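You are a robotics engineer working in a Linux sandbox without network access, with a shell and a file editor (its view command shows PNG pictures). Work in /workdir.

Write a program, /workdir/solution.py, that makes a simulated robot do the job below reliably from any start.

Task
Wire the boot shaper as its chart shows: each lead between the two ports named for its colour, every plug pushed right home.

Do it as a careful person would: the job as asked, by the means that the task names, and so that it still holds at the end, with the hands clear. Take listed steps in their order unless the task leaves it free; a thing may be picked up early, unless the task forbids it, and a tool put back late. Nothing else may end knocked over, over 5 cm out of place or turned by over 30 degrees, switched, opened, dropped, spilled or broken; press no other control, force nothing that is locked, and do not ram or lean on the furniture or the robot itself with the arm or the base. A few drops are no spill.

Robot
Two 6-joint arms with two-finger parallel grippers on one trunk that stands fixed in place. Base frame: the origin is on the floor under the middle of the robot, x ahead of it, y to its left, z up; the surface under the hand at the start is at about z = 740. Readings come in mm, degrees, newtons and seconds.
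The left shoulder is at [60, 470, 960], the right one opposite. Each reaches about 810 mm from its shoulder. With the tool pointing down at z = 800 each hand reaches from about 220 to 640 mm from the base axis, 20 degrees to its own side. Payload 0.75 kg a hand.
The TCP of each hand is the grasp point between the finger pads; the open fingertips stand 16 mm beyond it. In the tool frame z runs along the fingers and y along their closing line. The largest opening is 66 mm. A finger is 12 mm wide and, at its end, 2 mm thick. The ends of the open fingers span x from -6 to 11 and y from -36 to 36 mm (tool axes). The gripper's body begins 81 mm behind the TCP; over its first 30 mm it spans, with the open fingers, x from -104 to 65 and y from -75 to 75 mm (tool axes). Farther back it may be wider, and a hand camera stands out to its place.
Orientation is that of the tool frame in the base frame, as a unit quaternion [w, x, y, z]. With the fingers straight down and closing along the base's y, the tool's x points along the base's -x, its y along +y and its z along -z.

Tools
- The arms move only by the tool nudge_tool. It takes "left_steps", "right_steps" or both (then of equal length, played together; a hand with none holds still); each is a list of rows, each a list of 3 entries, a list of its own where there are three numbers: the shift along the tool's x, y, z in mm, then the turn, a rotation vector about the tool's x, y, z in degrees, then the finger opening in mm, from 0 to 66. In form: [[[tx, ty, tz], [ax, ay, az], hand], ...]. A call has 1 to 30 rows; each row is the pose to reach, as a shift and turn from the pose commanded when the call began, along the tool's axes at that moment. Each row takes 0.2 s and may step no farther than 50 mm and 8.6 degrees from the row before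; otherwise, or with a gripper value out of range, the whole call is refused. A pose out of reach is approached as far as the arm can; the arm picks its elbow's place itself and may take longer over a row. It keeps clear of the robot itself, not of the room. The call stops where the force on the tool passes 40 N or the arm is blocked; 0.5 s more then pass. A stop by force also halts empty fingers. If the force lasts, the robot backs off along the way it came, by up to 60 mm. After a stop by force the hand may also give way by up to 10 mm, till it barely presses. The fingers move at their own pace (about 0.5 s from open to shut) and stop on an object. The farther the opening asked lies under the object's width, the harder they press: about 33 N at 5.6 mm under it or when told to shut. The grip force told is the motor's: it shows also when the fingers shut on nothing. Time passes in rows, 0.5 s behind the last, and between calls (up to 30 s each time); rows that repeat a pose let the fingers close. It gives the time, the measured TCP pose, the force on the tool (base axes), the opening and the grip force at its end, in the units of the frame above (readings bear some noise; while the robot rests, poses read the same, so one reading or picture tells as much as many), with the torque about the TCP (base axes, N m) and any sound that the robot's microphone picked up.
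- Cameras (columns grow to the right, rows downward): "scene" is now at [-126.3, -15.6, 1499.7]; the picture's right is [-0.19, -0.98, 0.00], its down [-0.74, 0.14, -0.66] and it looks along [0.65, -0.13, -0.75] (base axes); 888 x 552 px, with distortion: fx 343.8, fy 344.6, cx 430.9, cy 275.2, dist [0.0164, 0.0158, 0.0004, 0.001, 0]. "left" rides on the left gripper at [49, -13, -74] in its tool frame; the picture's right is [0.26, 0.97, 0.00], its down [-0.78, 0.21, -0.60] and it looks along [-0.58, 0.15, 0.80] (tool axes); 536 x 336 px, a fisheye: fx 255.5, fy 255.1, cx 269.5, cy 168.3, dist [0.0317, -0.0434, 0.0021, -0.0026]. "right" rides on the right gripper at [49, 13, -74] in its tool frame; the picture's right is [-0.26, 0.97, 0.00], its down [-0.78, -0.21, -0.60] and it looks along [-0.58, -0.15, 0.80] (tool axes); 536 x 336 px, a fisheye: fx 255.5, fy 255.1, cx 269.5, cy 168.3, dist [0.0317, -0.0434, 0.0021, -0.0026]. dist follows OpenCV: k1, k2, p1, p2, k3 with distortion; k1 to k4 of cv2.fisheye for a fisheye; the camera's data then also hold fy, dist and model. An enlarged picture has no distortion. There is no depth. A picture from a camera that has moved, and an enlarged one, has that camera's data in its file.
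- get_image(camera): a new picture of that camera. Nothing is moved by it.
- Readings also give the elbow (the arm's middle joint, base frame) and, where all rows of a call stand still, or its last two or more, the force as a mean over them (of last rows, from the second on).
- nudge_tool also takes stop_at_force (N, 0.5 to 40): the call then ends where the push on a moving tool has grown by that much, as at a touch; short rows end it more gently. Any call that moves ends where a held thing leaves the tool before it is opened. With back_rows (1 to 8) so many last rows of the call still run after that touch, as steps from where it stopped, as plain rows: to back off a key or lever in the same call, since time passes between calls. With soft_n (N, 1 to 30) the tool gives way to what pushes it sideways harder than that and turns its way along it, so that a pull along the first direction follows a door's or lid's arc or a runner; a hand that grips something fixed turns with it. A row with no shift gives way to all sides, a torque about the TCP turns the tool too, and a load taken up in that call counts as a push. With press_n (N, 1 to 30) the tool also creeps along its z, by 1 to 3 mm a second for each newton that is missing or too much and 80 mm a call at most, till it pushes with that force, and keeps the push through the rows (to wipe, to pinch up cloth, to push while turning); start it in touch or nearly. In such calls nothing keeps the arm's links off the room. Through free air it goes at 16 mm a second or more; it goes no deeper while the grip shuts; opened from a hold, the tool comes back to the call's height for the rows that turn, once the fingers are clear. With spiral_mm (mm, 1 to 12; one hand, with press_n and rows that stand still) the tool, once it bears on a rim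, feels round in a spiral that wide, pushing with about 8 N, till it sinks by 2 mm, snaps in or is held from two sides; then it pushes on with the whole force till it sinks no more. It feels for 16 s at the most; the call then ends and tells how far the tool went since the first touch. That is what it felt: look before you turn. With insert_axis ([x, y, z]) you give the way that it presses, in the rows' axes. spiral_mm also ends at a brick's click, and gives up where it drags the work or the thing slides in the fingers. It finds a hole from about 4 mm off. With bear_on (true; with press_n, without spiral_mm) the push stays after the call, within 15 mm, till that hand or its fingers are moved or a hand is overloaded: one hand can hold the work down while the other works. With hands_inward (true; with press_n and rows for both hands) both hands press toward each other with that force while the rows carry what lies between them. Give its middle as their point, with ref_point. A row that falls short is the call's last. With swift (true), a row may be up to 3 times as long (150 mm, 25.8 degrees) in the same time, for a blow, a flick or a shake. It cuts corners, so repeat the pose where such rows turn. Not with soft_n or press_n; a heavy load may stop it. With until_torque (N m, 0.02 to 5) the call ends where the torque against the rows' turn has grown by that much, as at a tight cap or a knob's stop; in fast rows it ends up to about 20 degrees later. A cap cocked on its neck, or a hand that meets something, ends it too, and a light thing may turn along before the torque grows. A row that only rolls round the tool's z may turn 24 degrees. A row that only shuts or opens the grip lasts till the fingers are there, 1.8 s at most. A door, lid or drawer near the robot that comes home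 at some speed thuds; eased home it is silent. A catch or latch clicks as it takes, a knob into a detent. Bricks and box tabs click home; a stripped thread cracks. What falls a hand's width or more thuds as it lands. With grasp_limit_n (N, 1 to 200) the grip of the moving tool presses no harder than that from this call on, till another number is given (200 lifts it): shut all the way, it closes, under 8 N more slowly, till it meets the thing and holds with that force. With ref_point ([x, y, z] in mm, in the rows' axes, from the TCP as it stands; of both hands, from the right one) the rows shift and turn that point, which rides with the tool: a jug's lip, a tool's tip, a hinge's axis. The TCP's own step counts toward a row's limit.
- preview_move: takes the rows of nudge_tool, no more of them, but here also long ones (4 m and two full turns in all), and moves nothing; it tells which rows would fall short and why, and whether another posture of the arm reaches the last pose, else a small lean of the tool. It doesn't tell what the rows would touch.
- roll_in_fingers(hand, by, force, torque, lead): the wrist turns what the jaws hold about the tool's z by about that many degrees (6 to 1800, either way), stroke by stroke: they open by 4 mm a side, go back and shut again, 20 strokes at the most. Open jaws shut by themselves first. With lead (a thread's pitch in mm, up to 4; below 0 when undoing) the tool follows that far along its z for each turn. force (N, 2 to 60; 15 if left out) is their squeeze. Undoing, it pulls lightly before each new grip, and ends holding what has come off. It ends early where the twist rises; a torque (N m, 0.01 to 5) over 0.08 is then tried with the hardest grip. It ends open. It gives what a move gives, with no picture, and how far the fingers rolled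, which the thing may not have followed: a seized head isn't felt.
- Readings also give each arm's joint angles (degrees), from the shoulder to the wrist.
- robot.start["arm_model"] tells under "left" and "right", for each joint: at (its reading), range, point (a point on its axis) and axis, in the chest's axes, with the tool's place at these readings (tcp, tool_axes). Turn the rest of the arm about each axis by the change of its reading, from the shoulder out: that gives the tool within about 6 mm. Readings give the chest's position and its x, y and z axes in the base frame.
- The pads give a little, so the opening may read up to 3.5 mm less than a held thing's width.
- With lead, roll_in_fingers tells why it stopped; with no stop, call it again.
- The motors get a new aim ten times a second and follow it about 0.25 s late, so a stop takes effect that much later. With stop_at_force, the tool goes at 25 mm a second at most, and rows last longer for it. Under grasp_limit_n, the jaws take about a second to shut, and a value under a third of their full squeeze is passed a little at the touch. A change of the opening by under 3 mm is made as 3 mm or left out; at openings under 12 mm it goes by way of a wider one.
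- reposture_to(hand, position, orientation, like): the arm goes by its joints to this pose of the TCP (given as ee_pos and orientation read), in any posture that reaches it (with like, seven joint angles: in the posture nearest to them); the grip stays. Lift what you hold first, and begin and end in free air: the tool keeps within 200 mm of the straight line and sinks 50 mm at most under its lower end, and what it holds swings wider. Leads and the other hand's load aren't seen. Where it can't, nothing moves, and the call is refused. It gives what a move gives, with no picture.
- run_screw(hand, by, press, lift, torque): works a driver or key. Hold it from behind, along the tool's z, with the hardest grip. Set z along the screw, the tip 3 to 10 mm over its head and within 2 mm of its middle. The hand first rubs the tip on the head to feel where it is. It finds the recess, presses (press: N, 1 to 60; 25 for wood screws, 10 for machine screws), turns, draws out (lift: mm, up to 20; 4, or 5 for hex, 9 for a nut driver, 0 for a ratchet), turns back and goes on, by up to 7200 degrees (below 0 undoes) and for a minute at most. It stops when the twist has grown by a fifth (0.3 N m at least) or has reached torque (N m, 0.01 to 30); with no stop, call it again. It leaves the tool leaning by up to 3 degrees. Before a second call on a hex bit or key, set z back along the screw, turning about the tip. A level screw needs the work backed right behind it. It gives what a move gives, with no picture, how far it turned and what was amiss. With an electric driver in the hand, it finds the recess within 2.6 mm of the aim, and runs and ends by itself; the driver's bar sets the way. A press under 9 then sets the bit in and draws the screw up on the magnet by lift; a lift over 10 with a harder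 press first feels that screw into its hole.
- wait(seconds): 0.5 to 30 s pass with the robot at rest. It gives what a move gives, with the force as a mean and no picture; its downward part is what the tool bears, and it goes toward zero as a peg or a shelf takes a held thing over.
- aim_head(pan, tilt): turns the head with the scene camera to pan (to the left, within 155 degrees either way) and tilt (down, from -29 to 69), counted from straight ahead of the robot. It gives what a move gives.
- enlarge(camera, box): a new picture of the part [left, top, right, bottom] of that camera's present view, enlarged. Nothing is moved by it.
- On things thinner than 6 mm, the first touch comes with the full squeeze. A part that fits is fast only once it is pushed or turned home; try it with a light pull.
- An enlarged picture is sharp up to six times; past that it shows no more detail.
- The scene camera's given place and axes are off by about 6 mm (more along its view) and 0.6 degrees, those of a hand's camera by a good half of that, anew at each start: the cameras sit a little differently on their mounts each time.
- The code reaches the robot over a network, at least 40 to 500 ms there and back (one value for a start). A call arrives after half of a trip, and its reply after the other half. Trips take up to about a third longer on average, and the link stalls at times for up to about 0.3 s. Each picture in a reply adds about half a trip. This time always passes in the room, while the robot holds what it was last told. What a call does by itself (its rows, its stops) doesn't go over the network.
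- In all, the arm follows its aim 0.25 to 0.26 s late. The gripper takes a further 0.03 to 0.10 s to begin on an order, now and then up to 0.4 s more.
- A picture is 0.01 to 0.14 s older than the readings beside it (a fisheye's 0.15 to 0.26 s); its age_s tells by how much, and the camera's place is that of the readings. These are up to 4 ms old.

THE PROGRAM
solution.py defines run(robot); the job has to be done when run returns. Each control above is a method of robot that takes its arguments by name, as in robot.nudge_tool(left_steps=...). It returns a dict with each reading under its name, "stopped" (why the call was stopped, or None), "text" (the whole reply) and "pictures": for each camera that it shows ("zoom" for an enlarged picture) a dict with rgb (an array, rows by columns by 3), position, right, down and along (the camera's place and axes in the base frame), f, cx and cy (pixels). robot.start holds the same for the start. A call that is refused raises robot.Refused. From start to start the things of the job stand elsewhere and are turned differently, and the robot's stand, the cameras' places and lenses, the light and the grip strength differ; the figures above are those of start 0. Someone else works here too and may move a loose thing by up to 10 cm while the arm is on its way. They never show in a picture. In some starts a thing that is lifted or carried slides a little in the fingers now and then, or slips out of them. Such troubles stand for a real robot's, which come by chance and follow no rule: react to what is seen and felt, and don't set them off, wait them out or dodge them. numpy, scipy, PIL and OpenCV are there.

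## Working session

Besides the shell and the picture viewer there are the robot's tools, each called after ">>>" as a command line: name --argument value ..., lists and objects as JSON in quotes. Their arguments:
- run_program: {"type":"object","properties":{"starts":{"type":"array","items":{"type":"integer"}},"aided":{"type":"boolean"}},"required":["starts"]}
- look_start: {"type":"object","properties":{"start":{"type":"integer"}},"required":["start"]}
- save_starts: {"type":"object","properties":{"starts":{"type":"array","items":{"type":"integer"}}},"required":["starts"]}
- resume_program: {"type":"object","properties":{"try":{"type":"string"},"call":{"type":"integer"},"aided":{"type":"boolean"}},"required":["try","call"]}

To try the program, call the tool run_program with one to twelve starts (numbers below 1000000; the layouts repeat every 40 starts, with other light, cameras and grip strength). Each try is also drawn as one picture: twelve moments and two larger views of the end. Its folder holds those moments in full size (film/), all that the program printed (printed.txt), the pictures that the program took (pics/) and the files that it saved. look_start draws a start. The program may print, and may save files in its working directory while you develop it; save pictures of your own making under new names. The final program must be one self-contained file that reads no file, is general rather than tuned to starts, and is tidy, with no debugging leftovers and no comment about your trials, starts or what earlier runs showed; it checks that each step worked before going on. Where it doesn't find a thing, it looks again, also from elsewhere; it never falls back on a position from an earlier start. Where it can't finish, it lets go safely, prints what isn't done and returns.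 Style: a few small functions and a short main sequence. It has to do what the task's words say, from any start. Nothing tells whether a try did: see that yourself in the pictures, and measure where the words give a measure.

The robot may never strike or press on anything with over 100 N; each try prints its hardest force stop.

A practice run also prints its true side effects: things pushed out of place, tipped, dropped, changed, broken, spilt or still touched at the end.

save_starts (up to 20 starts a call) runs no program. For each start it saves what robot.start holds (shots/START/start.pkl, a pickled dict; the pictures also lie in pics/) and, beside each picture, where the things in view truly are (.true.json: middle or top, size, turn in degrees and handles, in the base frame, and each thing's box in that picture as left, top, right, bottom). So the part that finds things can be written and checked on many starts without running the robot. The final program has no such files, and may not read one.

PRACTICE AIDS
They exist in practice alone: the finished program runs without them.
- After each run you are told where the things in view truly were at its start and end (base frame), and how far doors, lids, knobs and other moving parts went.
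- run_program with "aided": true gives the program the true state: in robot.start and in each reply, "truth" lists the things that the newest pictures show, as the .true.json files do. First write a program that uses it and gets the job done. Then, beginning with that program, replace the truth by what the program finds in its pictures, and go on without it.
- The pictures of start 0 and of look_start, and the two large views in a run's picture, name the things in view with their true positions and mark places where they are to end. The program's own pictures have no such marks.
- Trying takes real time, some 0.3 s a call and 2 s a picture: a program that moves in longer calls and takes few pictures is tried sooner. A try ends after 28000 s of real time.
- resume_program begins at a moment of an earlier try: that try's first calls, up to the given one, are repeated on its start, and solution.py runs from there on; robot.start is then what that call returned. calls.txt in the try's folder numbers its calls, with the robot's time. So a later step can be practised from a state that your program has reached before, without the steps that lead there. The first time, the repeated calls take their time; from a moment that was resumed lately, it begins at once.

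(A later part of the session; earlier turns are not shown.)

```bash
cd /workdir && cat src/60* src/70* src/90*
```

```text
# ---------------------------------------------------------------- planning

SLACK = 255.0
BACK = 90.0
TILTS = (72, 55, 90)
PIVOT, LIMIT = 35.0, 600.0
PAD = np.array([3.0, 0.0, 9.5])


def cheapest(options):
    return min(options, key=lambda option: option[0], default=(np.inf, None))


class Grasp:
    """A way to take a lying plug: the angle from its pin to the fingers, the hand's yaw about it and its roll."""

    def __init__(self, colour, tilt=55, yaw=0, roll=0):
        self.colour, self.tilt, self.turned = colour, tilt, 180 * (abs(yaw) > 90)
        self.insertable = tilt == 55 and not self.turned and abs(roll) < 20
        width, skew = WIDTH[colour], np.radians(abs(abs(yaw) - self.turned))
        self.opening = width / np.cos(skew) + 12 * np.tan(skew) + 14
        R = about(2, yaw) @ about(0, roll) @ about(1, tilt - 90) @ about(0, 180)
        tips = np.array(list(product((-2, 8), (-width / 2 - 3, width / 2 + 3), (16,)))) @ R.T
        self.tool = Pose((*-(R @ PAD)[:2], 2.5 - width / 2 - tips[:, 2].min()), R)
        self.points, self.margins = hand_points(self.opening)
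        self.cost = 50 * skew + 1.5 * abs(roll)

    def held(self):
        """The plug's pose in the tool's frame once the fingers have squared it."""
        return Grasp(self.colour, self.tilt, self.turned).tool.inv


@cache
def all_grasps(colour):
    ways = product(TILTS, (0, 180), (0, -15, 15, -30, 30), (0, -15, 15, -30, 30))
    return sorted((Grasp(colour, tilt, (turned + yaw + 180) % 360 - 180, roll) for tilt, turned, yaw, roll in ways), key=lambda g: g.cost)


def strain(hand, tool, back=BACK):
    """The cost of the postures at this tool pose and on the way in along the fingers; infinite out of range."""
    postures = [inverse(hand, tool @ Pose((0, 0, -d))) for d in (0, back)]
    if any(q is None for q in postures) or np.abs(postures[0] - postures[1]).max() > 70:
        return np.inf
    spare = min(np.min([q - JOINT_RANGES[:, 0], JOINT_RANGES[:, 1] - q]) for q in postures)
    return np.inf if spare < 2 else 2 * max(14 - spare, 0)


def grasp_cost(cell, hand, target, grasp):
    """How awkward this grasp is on a plug, or a piece of cable, that lies so; infinite where it cannot be done."""
    tool = target @ grasp.tool
    cost = strain(hand, tool)
    if cost == np.inf:
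        return cost
    points = tool(grasp.points)
    room = (cell.room(np.array([points, points - 40 * tool.R[:, 2]])) - grasp.margins).min()
    if room < 1 or (points[:, 2] - 2 * grasp.margins).min() < BENCH - 9:
        return np.inf
    others = [other((x, 0, 0)) for plugs in cell.loose.values() for other in plugs for x in (-8, 8)
              if np.linalg.norm(other.p - target.p) > 8]
    crowding = max(14 - np.linalg.norm(points[:, None] - others, axis=2).min(), 0) if others else 0
    failures = sum(np.linalg.norm(tool.p - failed.p) < 25 and np.trace(tool.R.T @ failed.R) > 2.9 for failed in cell.failures)
    return cost + grasp.cost + 4 * max(12 - room, 0) + 6 * crowding + 70 * failures


def upright(disc, azimuth, gap=0.0):
    """A plug's pose over a port, its upper face toward a hand that points this way; at gap 0 it is home."""
    return Pose(disc((0, 0, HALF_BODY + gap)), axes(-disc.R[:, 2], -heading(azimuth)))


def stance(cell, hand, port, held):
    """The cost and azimuth of the best way for this hand to put a plug, held so, into the port."""
    (points, margins), best = hand_points(28.0), (np.inf, None)
    for azimuth in range(-130, 131, 5):
        tool = upright(cell.port(port), azimuth) @ held.inv
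        cost = strain(hand, tool, 110.0)
        if cost < np.inf:
            clear = (cell.room(tool(points)) - margins)[points[:, 2] < -10].min()
            cost += 3 * max(70 - inverse(hand, tool)[2], 0) + 3 * max(10 - clear, 0) + abs(azimuth) / 5
            best = cheapest([best, (cost if clear > -3 else np.inf, azimuth)])
    return best


def distance(a, b):
    """On the level."""
    return np.hypot(*(a - b)[:2])


def trailing(cell, plug, point):
    """Where a loose plug comes to lie when its mate is carried to the point, and the cost of that."""
    way = (plug.p - point) * (1, 1, 0)
    drag = max(np.linalg.norm(way) - SLACK, 0)
    end = Pose(plug.p - drag * unit(way), axes(way, UP))
    snags = drag > 0 and cell.room(np.linspace(plug.p, end.p, 8)[1:]).min() < 10
    return end, 0.15 * drag + 70 * snags + 0.2 * max(200 - np.linalg.norm(way), 0)


Move = namedtuple("Move", "hand target grasp place port by_cable", defaults=[False])


class Plan:
    """Weighs what to do next with a lead.

    In a move, a hand takes a plug or the cable, and goes to a place on the bench, to a port, or by the one to the other.
    """

    def __init__(self, cell, colour):
        self.cell, self.colour, self.ports, self.anchor = cell, colour, cell.open_ports(colour), cell.anchor(colour)
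        self.square = {(tilt, turned): Grasp(colour, tilt, turned) for tilt, turned in product(TILTS, (0, 180))}
        stances = {(hand, port): stance(cell, hand, port, Grasp(colour).held())[0] for hand in HANDS for port in self.ports}
        self.stances = {key: cost for key, cost in stances.items() if cost < np.inf}

    def takes(self, target):
        """The cost, hand and grasp of the cheapest workable grasp of each kind."""
        kinds = {}
        for grasp, hand in product(all_grasps(self.colour), HANDS):
            kind = hand, grasp.tilt, grasp.turned, grasp.insertable
            best = kinds.get(kind, (np.inf,))
            if grasp.cost < best[0]:
                kinds[kind] = cheapest([best, (grasp_cost(self.cell, hand, target, grasp), hand, grasp)])
        return [take for take in kinds.values() if take[0] < np.inf]

    def onward(self, hand, mate):
        """The cost and name of the best port for a plug in this hand, with what that does to the mate."""
        ways = []
        for port in self.ports:
            cost = self.stances.get((hand, port), np.inf)
            if mate:
                end, drag = trailing(self.cell, mate, self.cell.port(port).p)
                cost += drag + 1.5 * max(40 - self.cell.room(end.p), 0)
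            ways.append((cost, port))
        return cheapest(ways)

    def free_points(self, room):
        """Points of the bench that have this much room and that the lead can reach."""
        grid = self.cell.bench(BENCH + WIDTH[self.colour] / 2)[:-170:22, ::30].reshape(-1, 3)
        grid = grid[(self.cell.room(grid) > room) & (grid[:, 0] > max(PLATFORM_EDGE + 80, self.cell.rig.p[0] - 280))]
        return [point for point in grid if self.anchor is None or distance(point, self.anchor) < SLACK]

    def places(self, plug, mate):
        """The cost of bringing the plug to each free point, its pose there in line with its cable, and the mate's."""
        others = [other.p for plugs in self.cell.loose.values() for other in plugs if other is not plug]
        cables = self.cell.bench(BENCH)[sum(self.cell.cables[colour] for colour in CHART if colour != self.colour) > 0][::10]
        for point in self.free_points(45):
            end, cost = trailing(self.cell, mate or plug @ Pose((-240, 0, 0)), point)
            tail = end.p if self.anchor is None else self.anchor
            cost = cost if self.anchor is None else 0.2 * max(200 - distance(point, tail), 0)
            cost += 0.08 * distance(point, plug.p) + 0.5 * max(80 - self.cell.room(point), 0)
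            cost += sum(1.5 * max(70 - distance(point, other), 0) for other in others)
            cost += 1.5 * (40 - np.linalg.norm(cables - point, axis=1).min(initial=40))
            yield cost, Pose(point, axes((point - tail) * (1, 1, 0), UP)), mate and end

    def pivot(self, hand, grasp, places):
        """The cost and pose of the best place to change from this grasp to the one for a port."""
        best, grasps = (LIMIT, None), (self.square[grasp.tilt, 0], self.square[55, 0])
        for (cost, place, _), yaw in product(places, range(-105, 106, 15)):
            cost += 0.3 * abs(yaw) + (0 if self.anchor is None else max(distance(place.p, self.anchor) + 0.6 * abs(yaw) - SLACK, 0))
            if cost < best[0]:
                laid = place @ Pose(R=about(2, yaw))
                best = cheapest([best, (cost + max(grasp_cost(self.cell, hand, laid, way) for way in grasps), laid)])
        return best

    def readiness(self, place, mate):
        """The cost of going on from a plug laid here, which its cable may swing either way."""
        costs = np.full(3, 200 + 0.3 * min(abs(place.p[1] - self.cell.port(port).p[1]) for port in self.ports))
        for hand in {hand for hand, _ in self.stances}:
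            takes = [min(grasp_cost(self.cell, hand, place @ Pose(R=about(2, yaw)), self.square[tilt, 0]) + PIVOT * (tilt > 55)
                         for tilt in (55, 90)) for yaw in (-30, 0, 30)]
            costs = np.minimum(costs, self.onward(hand, mate)[0] + np.array(takes))
        return costs.mean()

    def insertion(self, plug, mate, takes, places):
        """The best move that ends with this plug in a port."""
        best = (LIMIT, None)
        for take, hand, grasp in takes:
            (cost, port), place = self.onward(hand, mate), None
            if not grasp.turned and take + cost < best[0]:
                if not grasp.insertable:
                    extra, place = self.pivot(hand, grasp, places)
                    cost += PIVOT + extra
                best = cheapest([best, (take + cost, Move(hand, plug, grasp, place, port))])
        return best

    def relocation(self, plug, takes, places, limit):
        """The best move, under this cost, that lays the plug where it is easier to take."""
        best = (limit, None)
        for cost, place, mate in places:
            if cost + min(take[0] for take in takes) < best[0] and distance(place.p, plug.p) > 50:
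                cost += self.readiness(place, mate)
                for (take, hand, grasp), yaw in product(takes, (0, -25, 25, -50, 50)):
                    total, laid = cost + take + 0.5 * abs(yaw), place @ Pose(R=about(2, yaw))
                    if total < best[0]:
                        total += grasp_cost(self.cell, hand, laid, self.square[grasp.tilt, grasp.turned])
                        best = cheapest([best, (total, Move(hand, plug, grasp, laid, None))])
        return best

    def plug_move(self):
        """The best move of one of the loose plugs, or None."""
        plugs, best, toll = self.cell.loose[self.colour], (LIMIT, None), 90 + 15 * self.cell.tries[self.colour]
        for plug in plugs:
            mate, takes = next((other for other in plugs if other is not plug), None), self.takes(plug)
            if takes:
                places = sorted(self.places(plug, mate), key=lambda place: place[0])
                best = cheapest([best, self.insertion(plug, mate, takes, places)])
                cost, move = self.relocation(plug, takes, places, best[0] - toll)
                best = (cost + toll, move) if move else best
        return best[1]

    def tug(self):
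        """A move that takes the cable near an end that is hidden or hemmed in, and draws that end into the open; or None."""
        cell, best = self.cell, (np.inf, None)
        points = cell.bench(BENCH + WIDTH[self.colour] / 2)[cell.cables[self.colour] > 0]
        if not len(points):
            return None
        if cell.loose[self.colour]:
            end = cell.loose[self.colour][cell.tries[self.colour] % len(cell.loose[self.colour])].p
        else:
            end = points[cell.room(points).argmin() if self.anchor is None else np.linalg.norm(points - self.anchor, axis=1).argmax()]
        shifts = sorted((point - end for point in self.free_points(70) if distance(point, end) > 70), key=np.linalg.norm)[:12]
        for piece in sorted(cable_poses(points), key=lambda piece: distance(piece.p, end)):
            far = 0.6 * abs(distance(piece.p, end) - 50)
            for (take, hand, grasp), shift in product(self.takes(piece) if far < best[0] else (), shifts):
                laid, cost = piece.shifted(shift * (1, 1, 0)), far + take + 0.3 * np.linalg.norm(shift) + (90 - grasp.tilt)
                if cost < best[0] and (self.anchor is None or distance(laid.p, self.anchor) < max(distance(piece.p, self.anchor), 190)):
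                    best = cheapest([best, (cost + grasp_cost(cell, hand, laid, grasp), Move(hand, piece, grasp, laid, None, True))])
        return best[1]


# ---------------------------------------------------------------- handling a plug

PUSHES = [(12, 0, 0), (20, 0, 0), (25, 0, 0), (29, 0, 0), (32, 0, 0), (32, 5, 0), (32, -5, 0), (32, 0, 5), (32, 0, -5)]
GIVE = 0.15  # mm to a newton that the arm bends without its readings showing it


def find_plug(arm, colour, guess):
    """The lying plug as the hand's camera shows it round about guess, or None."""
    pose, rating = sight(arm.look(), colour, guess, arm.fingers(), depths=(-8, 0, 8), radius=45)
    return level(pose) if rating @ WEIGHTS > 2.2 and angle(pose.R[:, 0], guess.R[:, 0]) < 30 else None


def find_cable(cell, arm, colour, guess):
    """The piece of cable nearest to guess that the hand's camera shows, or None."""
    view, grid = arm.look(), plane(guess.p[:2] - 70, guess.p[:2] + 70, guess.p[2])
    pieces = [Pose(piece.p, axes(piece.R[:, 0] * np.sign(piece.R[:, 0] @ guess.R[:, 0]), UP))
              for piece in cable_poses(grid[cell.trace(view, grid, arm.fingers())[colour] > 0])]
    return cheapest((distance(piece.p, guess.p) + angle(piece.R[:, 0], guess.R[:, 0]) / 2, piece) for piece in pieces
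                    if angle(piece.R[:, 0], guess.R[:, 0]) < 35)[1]


def is_square(arm, colour):
    """Whether the fingers hold a plug by its flat sides."""
    return abs(arm.gap - (WIDTH[colour] - 1)) < 1.8


def pick(cell, arm, move):
    """Closes in on the move's target under the hand's camera and takes it. Returns how far off it lay."""
    grasp, seen, colour = move.grasp, move.target, move.grasp.colour
    arm.opening = grasp.opening
    cell.travel(arm, seen @ grasp.tool @ Pose((0, 0, -BACK)))
    for back in (25, 0):
        seen = find_cable(cell, arm, colour, seen) if move.by_cable else find_plug(arm, colour, seen)
        if seen is None or distance(seen.p, move.target.p) > 50:
            cell.misses.append((colour, move.target))
            raise Trouble("it is not where it was seen")
        arm.glide((seen @ grasp.tool @ Pose((0, 0, -back))).shifted(10 * UP), step=15)
    cell.shifts.append(cell.shift + seen.p - move.target.p)
    arm.touch_down(seen @ grasp.tool)
    arm.grip(0)
    least, most = (0.8, 6) if move.by_cable else (WIDTH[colour] - 3, 1.35 * WIDTH[colour] + 1)
    if not least < arm.gap < most:
        raise Trouble(f"the fingers closed to {arm.gap} mm")
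    return (seen.p - move.target.p) * (1, 1, 0)


def lift(arm):
    arm.glide((arm.pose @ Pose((0, 0, -20))).shifted(25 * UP))


def set_down(cell, arm, tool):
    """Carries what the hand holds to this tool pose on the bench."""
    cell.travel(arm, tool.shifted(45 * UP), load=np.array([0, 0, 45]))
    arm.glide(tool.shifted(18 * UP))
    arm.touch_down(tool)


def regrasp(arm, colour, held):
    """Keeps the lying plug between the loosened fingers, swings the hand to the grasp for a port and takes it anew."""
    plug, grasp = level(arm.pose @ held), Grasp(colour)
    arm.grip(arm.gap + 4.5)
    arm.glide((plug @ grasp.tool).shifted(-2 * UP), step=5, free=False)
    plug = find_plug(arm, colour, arm.pose @ grasp.held())
    if plug is None:
        raise Trouble("the plug got away between the fingers")
    tool = plug @ grasp.tool
    arm.glide(Pose((*tool.p[:2], arm.pose.p[2] + 3), tool.R), step=5, free=False)
    arm.touch_down(tool)
    arm.grip(0)


def let_go(arm, colour):
    """Opens the fingers and draws them off along their length."""
    arm.grip(max(arm.gap, WIDTH[colour] + 13))
    arm.glide(arm.pose @ Pose((0, 0, -55)), step=12, free=False)


def find_port(cell, view, port):
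    """The port's disc in the hand's picture, told from its neighbours by the pattern of the free ports."""
    names = [port] + [name for name in PORTS if name != port and name not in cell.home]
    matches = [match_rig(view, cell.rig.shifted((0, y, 0)), (15, 12, 10, 2, 2, 3), names) for y in (-28, 0, 28)]
    discs = [(rig @ Pose((*PORTS[port], DECK)), np.tanh(2 * contrasts).sum()) for rig, contrasts in matches]
    return max(discs, key=lambda found: found[1] - (distance(found[0].p, cell.port(port).p) / 70) ** 2)[0]


class Insertion:
    """A plug in the fingers and the port that it goes into, both as the hand's camera last showed them."""

    def __init__(self, cell, arm, colour, port):
        self.cell, self.arm, self.colour, self.port, self.pin = cell, arm, colour, port, PIN[colour]
        self.held, self.disc, self.azimuth = Grasp(colour).held(), cell.port(port), None

    def tool(self, gap):
        """The tool's pose that holds the plug upright over its hole, this far from home."""
        return upright(self.disc, self.azimuth, gap) @ self.held.inv

    def offset(self, x):
        """Where this point of the plug's axis is, from the middle of the disc."""
        return self.disc.inv(self.arm.pose(self.held((x, 0, 0))))

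    def gap(self):
        return self.offset(HALF_BODY)[2]

    def see_plug(self, view, spread):
        if self.arm.gap < WIDTH[self.colour] - 3:
            raise Trouble("the plug slipped out of the fingers")
        guess, shown = self.arm.pose @ self.held, self.gap() + HALF_BODY - 1 if self.azimuth is not None else np.inf
        pose, _ = fit(view, plug_shape(self.colour), guess, (spread, 0.7, spread, 1, 2 * spread, 1), self.arm.fingers(),
                      keep=lambda points: points[:, 0] < shown)
        self.held = self.arm.pose.inv @ pose

    def look(self, spread=1.2, box=(150, 0, 390, 260)):
        view = self.arm.look(box)
        self.see_plug(view, spread)
        hiding = self.arm.fingers() + [(self.arm.pose @ self.held)(part) for part, _ in plug_shape(self.colour)]
        self.disc, shares = fit(view, DISC, self.disc, (spread + 2, spread + 2, spread + 2, 2.5, 2.5, 0.1), hiding)
        if shares[0] < 0.4 and self.gap() > self.pin:
            raise Trouble("the port is not to be seen")

    def approach(self):
        """Carries the plug to just over its port."""
        arm, cell = self.arm, self.cell
        self.see_plug(arm.look(), 3)
        self.azimuth = stance(cell, arm.hand, self.port, self.held)[1]
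        if self.azimuth is None:
            raise Trouble("the plug lies askew in the fingers")
        cell.travel(arm, self.tool(0) @ Pose((0, 25, -110)), load=self.held((HALF_BODY + self.pin, 0, 0)))
        self.disc = find_port(cell, arm.look(None), self.port)
        self.look(2.5, (110, 0, 430, 260))
        arm.glide(self.tool(self.pin + 14).shifted(-10 * heading(self.azimuth)))
        self.look(1.5)

    def align(self, ahead):
        """Brings the pin's tip just over the hole, or this far beyond it."""
        shift = ahead * heading(self.azimuth)
        for _ in range(4):
            self.arm.glide(self.tool(self.pin + 3).shifted(shift), step=5)
            self.look()
            if np.linalg.norm((self.offset(HALF_BODY + self.pin) - shift @ self.disc.R)[:2]) < 1.3:
                break
        return shift

    def enter(self):
        """Puts the pin into the hole, trying a little nearer and farther where it lands on the rim."""
        for ahead in (0, 0, 1.2, -1.2, 2.2, -2.2):
            shift = self.align(ahead)
            tool = self.tool(self.pin - 8).shifted(shift)
            self.arm.glide(tool, step=2, free=False)
            self.arm.push(tool, -6 * UP)
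            self.look(2)
            if self.gap() < self.pin - 5:
                return True
        return False

    def seat(self):
        """Pushes the plug down its hole, harder and harder and at last with a wiggle, until it snaps home."""
        arm, entry, down = self.arm, self.arm.pose, -self.disc.R[:, 2]
        for force, *sway in PUSHES:
            depth = (arm.pose.p - entry.p) @ down + max(self.gap() - self.pin / 3, 0) + GIVE * force
            arm.push(entry.shifted(depth * down), np.r_[sway, 0] + force * down)
            self.look(2)
            if arm.snapped:
                break
        return arm.snapped

    def run(self):
        self.arm.snapped = False
        self.approach()
        try:
            if not (self.enter() and self.seat()):
                raise Trouble(f"the plug did not go home in {self.port}")
        finally:
            if self.arm.snapped:
                self.cell.home.add(self.port)
                self.arm.command([self.arm.joints + self.arm.sag])
                let_go(self.arm, self.colour)
            else:
                self.arm.glide(self.tool(self.pin + 20), step=5, free=False)


# ---------------------------------------------------------------- the job

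MOST_MOVES = 50


def next_lead(cell):
    """The lead to work on: one that is half done, else one that no other lies over; one that gives trouble waits."""
    todo = [colour for colour in CHART if cell.open_ports(colour)]

    def rank(colour):
        covering = sum(lies_over(cell.cables[other], cell.cables[colour]) for other in todo if other != colour)
        return cell.tries[colour] // 7, len(cell.open_ports(colour)), covering

    return min(todo, key=rank)


def choose_move(cell, colour):
    """The next move for this lead, from the head's pictures or else from the hands'."""
    cell.confirm(colour)
    move = Plan(cell, colour).plug_move()
    if move is None and not cell.loose[colour] and cell.tries[colour] % 2:
        cell.search(colour)
        move = Plan(cell, colour).plug_move()
    return move or Plan(cell, colour).tug()


def carry_out(cell, arm, move):
    colour = move.grasp.colour
    held = move.grasp.tool.inv if move.by_cable else move.grasp.held()
    offset = pick(cell, arm, move)
    if move.place:
        lift(arm)
        set_down(cell, arm, move.place.shifted(offset) @ held.inv)
    if not move.port:
        return let_go(arm, colour)
    if move.place or not is_square(arm, colour):
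        regrasp(arm, colour, held)
    if not is_square(arm, colour):
        raise Trouble("the plug does not lie flat in the fingers")
    lift(arm)
    Insertion(cell, arm, colour, move.port).run()


def recover(cell, arm, move):
    """Lays down what the hand still holds in the air, and clears the hand."""
    try:
        if arm.opening == 0 and arm.gap > 0.8 and arm.pose.p[2] > move.target.p[2] + 30:
            set_down(cell, arm, move.place @ Grasp(move.grasp.colour).tool if move.place else move.target @ move.grasp.tool)
    finally:
        let_go(arm, move.grasp.colour)


def advance(cell):
    """Looks over the bench and takes one lead a step on."""
    cell.survey()
    colour = next_lead(cell)
    cell.tries[colour] += 1
    move = choose_move(cell, colour)
    if move is None:
        raise Trouble(f"no way to take the {colour} lead")
    try:
        carry_out(cell, cell.arms[move.hand], move)
    except (Trouble, cell.robot.Refused):
        cell.failures.append(move.target @ move.grasp.tool)
        recover(cell, cell.arms[move.hand], move)
        raise


def attempt(step, cell):
    """Runs a step and tells whether it worked."""
    try:
        step(cell)
    except (Trouble, cell.robot.Refused) as trouble:
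        print(f"A step failed: {trouble}")
        return False
    return True


def run(robot):
    cell = Cell(robot)
    if any(attempt(Cell.prepare, cell) for _ in range(2)):
        for _ in range(MOST_MOVES):
            if len(cell.home) < len(PORTS):
                attempt(advance, cell)
    attempt(Cell.clear, cell)
    for colour in CHART:
        for port in cell.open_ports(colour):
            print(f"Not done: the {colour} lead is not home in {port}.")
```

```bash
cd /workdir && cat dev/log.py dev/ed.py dev/few.py dev/sum.py; ls dev runs
```

```text
# ================= dev logging (monkeypatches; not part of the final program)
import pickle, time as _time, traceback
np.set_printoptions(precision=1,suppress=True,linewidth=250)
_L=open('log.txt','w',buffering=1); _S={'n':0,'t':0,'truth':None,'fits':[],'col':'red','real':_time.time()}
def log(*a): print(f"{_S['t']:6.1f}",*a,file=_L)
def _f(p):
    if p is None: return 'None'
    return f"({p.p[0]:.0f},{p.p[1]:.0f},{p.p[2]:.0f} y{np.degrees(np.arctan2(p.R[1,0],p.R[0,0])):.0f} p{np.degrees(np.arcsin(p.R[2,0])):.0f})"
def _tr(col):
    return ' '.join(f"{np.array(x['centre']).astype(int).tolist()}t{x.get('tilt')}" for x in (_S['truth'] or []) if x['name']==col+' plug')
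class _Spy:
    def __init__(s,r): s._r=r
    def __getattr__(s,k):
        v=getattr(s._r,k)
        if k in('start','Refused') or not callable(v): return v
        def call(**kw):
            r=v(**kw); _S['t']=r.get('t',_S['t'])
            if r.get('pictures') and 'truth' in r: _S['truth']=r['truth']
            ex=[l for l in r['text'].split('\n') if not l.startswith(('t:','left_','right_','chest','head','left joints','right joints','stops so far'))]
            if ex and (k not in('enlarge','get_image') or 'heard' in r['text']): log('     !',' | '.join(ex).replace('; the commanded pose now lies on the row\'s line, as far along as the tool got','').replace('the force on the tool','F').replace('; the commanded pose is now the measured one','').replace('(the readings are from after the stop)','').replace('F changed by as much as was asked','touch')[:260])
            return r
        return call
def _save(view,tag,items,marks=()):
    _S['n']+=1; name=f"v{_S['n']:03d}_{_S['col']}_{tag}"
    im=(255*(view.rgb[...,::-1]/255)**.7).astype(np.uint8).copy()
    for shape,pose,hid,col in items:
        for q in view.project(pose(outline(view,shape,pose,hid)[0]))[::2]: cv2.circle(im,(int(q[0]*16),int(q[1]*16)),14,col,-1,cv2.LINE_AA,4)
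    for p,col in marks:
        q=view.project(p)
        if np.abs(q).max()<5000: cv2.drawMarker(im,(int(q[0]),int(q[1])),col,cv2.MARKER_CROSS,7)
    cv2.imwrite(name+'.jpg',im)
    d=dict(view.__dict__); d['pose']=(view.pose.p,view.pose.R); d['rgb']=cv2.imencode('.png',view.rgb.astype(np.uint8))[1]
    pickle.dump((d,[(g.p,g.R,sp,h,r.p,r.R,sh) for _,g,sp,h,r,sh in _S['fits']],_S.pop('extra',None)),open(name+'.vw','wb'))
    _S['fits'].clear()
    return name[:4]
_fit=fit
def fit(view,shape,guess,spread,hiding=(),**k):
    r=_fit(view,shape,guess,spread,hiding,**k); _S['view']=view; _S['fits'].append((shape,guess,spread,hiding,r[0],r[1])); return r
def _wrap(owner,name,after=None,before=None,always=False):
    f=owner[name] if isinstance(owner,dict) else getattr(owner,name)
    def g(*a,**k):
        if before: before(*a,**k)
        try: r=f(*a,**k)
        except Exception:
            if always: after(None,*a,**k)
            raise
        if after: after(r,*a,**k)
        return r
    if isinstance(owner,dict): owner[name]=g
    else: setattr(owner,name,g)
_G=globals(); _clear=lambda *a,**k:_S['fits'].clear()
_wrap(Arm,'look',lambda r,*a,**k:_S.__setitem__('view',r))
def _a_sight(r,view,colour,guess,hiding=(),depths=(0,),radius=14):
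    p,s=r
    if len(depths)>1:
        _S['extra']=(guess.p,guess.R,hiding)
        log('   sight',_save(view,'sight',[(plug_shape(colour),p,hiding,(255,255,0) if s@WEIGHTS>2.2 else (0,0,255))]),_f(p),'d',p.p-guess.p,np.round(s*100).astype(int))
    else: _S.setdefault('conf',[]).append(f"{_f(p)}{s@WEIGHTS:.1f}/{s[0]:.2f}")
_wrap(_G,'sight',_a_sight,_clear)
def _a_cable(r,cell,arm,colour,guess):
    _S['extra']=(guess.p,guess.R,arm.fingers())
    log('   cable',_save(_S['view'],'cable',[],[(guess.p,(0,0,255))]+([(r((x,0,0)),(255,255,0)) for x in (-8,0,8)] if r else [])),_f(r),'guess',_f(guess))
_wrap(_G,'find_cable',_a_cable)
def _heldtxt(I):
    d=Grasp(I.colour).held().inv@I.held; return f"{d.p} {turn_vector(d.R).round().astype(int)} {np.round(_S['hf'][5]*100).astype(int)}"
def _a_seeplug(r,I,view,spread):
    _S['hf']=sh,g,sp,h,p,s=_S['fits'][-1]; _S['held']=(sh,p,h,(255,255,0))
    if spread==3: log('   held',_save(view,'held',[_S['held']]),_heldtxt(I),'gap',I.arm.gap)
_wrap(Insertion,'see_plug',_a_seeplug)
def _a_look(r,I,*a,**k):
    if not _S['fits'] or _S['fits'][-1][0] is not DISC: return
    sh,g,sp,h,p,s=_S['fits'][-1]; P=I.arm.pose@I.held
    log('   look',_save(_S['view'],'disc',[(sh,p,h,(0,0,255)),_S['held']]),'held',_heldtxt(I),'disc d',p.p-g.p,int(s[0]*100),'tip',I.offset(14+I.pin)[:2],'gap %.1f'%I.gap(),'lean',(-(p.inv@P).R[:2,0]*57.3).round().astype(int),'tz',[(int(x['centre'][2]),x.get('tilt')) for x in (_S['truth'] or []) if x['name']==I.colour+' plug' and np.hypot(*(np.array(x['centre'])-p.p)[:2])<60])
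_wrap(Insertion,'look',_a_look,_clear,True)
_wrap(Arm,'push',lambda r,arm,pose,force:log('    push',np.round(force).astype(int),'err',arm.pose.p-pose.p,'F',arm.reply[arm.hand+'_contact_force'],'g',arm.gap))
_wrap(Insertion,'enter',lambda r,I:log('  ENTERED',r,'az',I.azimuth,'q',I.arm.joints.astype(int)))
_wrap(Insertion,'run',lambda r,I:log('INSERTED',I.port,I.port in I.cell.home,'true',_tr(I.colour)))
_mr=match_rig
def match_rig(*a,**k):
    r=_mr(*a,**k); _S.setdefault('rigs',[]).append(r); return r
def _a_port(r,cell,view,port):
    ms=[(rig((*PORTS[port],DECK))-cell.port(port).p,np.tanh(2*c).sum()) for rig,c in _S['rigs'][-3:]]
    _S['extra']=(cell.rig.p,cell.rig.R,port,set(cell.home))
    log('   port',_save(view,'port',[],[(r((*(np.array(PORTS[n])-PORTS[port]),0)),(0,0,255) if n==port else (255,255,0)) for n in PORTS]),port,'off',r.p-cell.port(port).p,' '.join(f"{o[1]:.0f}:{s:.2f}" for o,s in ms))
_wrap(_G,'find_port',_a_port)
_wrap(Arm,'calibrate',lambda r,a:log('calib',a.hand,a.camera_error,np.round(max(f[5].sum() for f in _S['fits']),2),_save(_S['view'],'cal',[(finger_shape(a.gap),a.pose@Pose(a.camera_error),(),(255,255,0))])),_clear)
def _a_follow(r,a,route,*x,**k):
    g=forward(a.hand,route[-1]); e=a.pose.p-g.p
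    if np.linalg.norm(e)>(6 if len(route)<8 else 14) and 'stop_at_force' not in k: log('     move',len(route),a.pose.p,'err',e,'rot',turn_vector(a.pose.R@g.R.T),'sag',a.sag,'' if k.get('free',True) else 'touch')
_wrap(Arm,'follow',_a_follow)
_wrap(Arm,'touch_down',lambda r,a,p:log('    down',a.pose.p,'err',a.pose.p-p.p))
_wrap(Arm,'grip',lambda r,a,o:log('     grip',round(o),'->',a.gap,a.pose.p))
def _a_lead(r,c): _S['col']=r
_wrap(_G,'next_lead',_a_lead)
def _a_confirm(r,c,colour,view=None):
    n=_save(view or c.view,'scene',[(plug_shape(k),p,(),(255,0,255) if k!=colour else (255,255,0)) for k in c.loose for p in c.loose[k]])
    log('SURVEY' if view is None else 'SEARCH',n,colour,' '.join(_f(p) for p in c.loose[colour]),'| true',_tr(colour))
    log('   conf',' '.join(_S.pop('conf',[])))
_wrap(Cell,'confirm',_a_confirm)
def _a_best(r,c,colour):
    if r: log('PLAN',r.hand,'CABLE'*r.by_cable,_f(r.target),f"t{r.grasp.tilt}/{r.grasp.turned} c{r.grasp.cost:.0f} ->",_f(r.place) if r.place else '',r.port or '')
_wrap(_G,'choose_move',_a_best)
_wrap(_G,'regrasp',None,lambda *a:log('  REGRASP'))
_wrap(_G,'recover',None,lambda *a:log('  RECOVER',repr(__import__('sys').exc_info()[1])[:150]))
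_adv=advance
def advance(cell):
    try:
        cell.clear()
        pickle.dump((cell.home,cell.tries,cell.shift,cell.shifts,(cell.rig.p,cell.rig.R),{h:(a.sag,a.camera_error,a.opening) for h,a in cell.arms.items()}),open(f"state_{_S['t']:.1f}.pkl",'wb'))
        _adv(cell)
    except Exception as e:
        log('TROUBLE',repr(e)[:200])
        if not isinstance(e,Trouble):
            log(traceback.format_exc())
            if not isinstance(e,cell.robot.Refused): raise
        raise Trouble('')
def print(*a,file=None,_p=print,**k):
    if file or not a[0].startswith('A step'): _p(*a,file=file,**k)
_run=run
def run(robot):
    try: _run(_Spy(robot))
    except Exception: log('CRASH',traceback.format_exc()); print('CRASH',traceback.format_exc()[-600:])
    log('END real',int(_time.time()-_S['real']))
def sub(f,a,b,n=1):
    import glob
    f=glob.glob('/workdir/src/'+f+'*')[0] if not '/' in f else '/workdir/'+f
    s=open(f).read(); assert s.count(a)==n,(f,a,s.count(a)); open(f,'w').write(s.replace(a,b))
MOST_MOVES=4
import sys,re
V='-v' in sys.argv
for d in [a for a in sys.argv[1:] if a!='-v']:
    rows=[]; cur=None; end=''
    for l in open(d+'/log.txt'):
        l=l.strip(); m=re.match(r'([\d.]+)\s+(\S+) ?(.*)',l)
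        if not m: continue
        t,k,r=m.groups()
        if k=='SURVEY':
            p=r.split(); cur=dict(s=f"{float(t):.0f} {p[0]} {p[1][:3]}",bad=False,push=0,enter=0,kind='?',ent=False); rows.append(cur)
        elif cur is None: continue
        elif k=='SEARCH': cur['s']+=' search'; cur['bad']=True
        elif k=='PLAN':
            cur['s']+=' '+re.sub(r',7[4-9]\d | p-?0',lambda m:' ' if m.group(0)[0]==',' else '',re.sub(' +',' ',r)).replace('left','L').replace('right','R').replace(' FORM','F')
            goal=r.split('->')[1]; cur['kind']='T' if 'CABLE' in r else 'P' if '(' in goal and re.search('[A-Z]{4}',goal) else 'R' if '(' in goal else 'D'
        elif k=='push': cur['push' if cur['ent'] else 'enter']+=1
        elif k=='ENTERED': cur['ent']=True
        elif k=='INSERTED': cur['s']+=f" OK e{cur['enter']} p{cur['push']}"
        elif k=='TROUBLE': cur['s']+=f" e{cur['enter']} p{cur['push']}"*(cur['enter']>0)+' !! '+r[9:-2][:60]; cur['bad']=True
        elif k=='!' and 'passed its limit' in r: cur['s']+=' [40N]'
        elif k=='!' and 'thud' in r: cur['s']+=' [thud]'; cur['bad']=True
        elif k in('END','CRASH'): end+=l
    ok=sum(' OK' in r['s'] for r in rows)
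    print('==',d,f'{ok}/10',' '.join(r['kind']+(f"{r['enter']}{r['push']}" if r['enter'] else '')+'!'*r['bad']+'*'*('[40N]' in r['s']) for r in rows),'|',end)
    for r in rows:
        if V or r['bad']: print('  ',r['s'])
dev:
base.py
before.py
cam.py
cat.py
downs.py
ed.py
few.py
fr.py
fr2.py
fr3.py
head.py
ins.sh
kin.py
log.py
mates.py
mv.py
only.py
pushes.py
scenes.py
seg.sh
sum.py
t1.py
t10.py
t11.py
t12.py
t13.py
t14.py
t15.py
t16.py
t17.py
t18.py
t2.py
t20.py
t21.py
t22.py
t23.py
t24.py
t25.py
t26.py
t27.py
t28.py
t3.py
t4.py
t5.py
t6.py
t7.py
t8.py
t9.py
viz.py
x1.py
x2.py
x3.py
x4.py
x5.py
x6.py
x7.py
x_common.py
x_pick.py

runs:
002_start1
004_start0
005_start0
005_start1
006_start0
007_start0
008_start0
009_start0
010_start1
010_start22
010_start7
011_start0
012_start0
013_start0
014_start0
014_start22
014_start3
015_start22
016_start22
017_start22
018_start0
018_start12
018_start22
018_start7
019_start0
019_start18
019_start31
019_start5
019_start7
020_start0
021_start18
021_start31
021_start5
021_start7
022_start7
023_start0
023_start12
023_start18
023_start22
023_start31
023_start36
023_start5
023_start7
```

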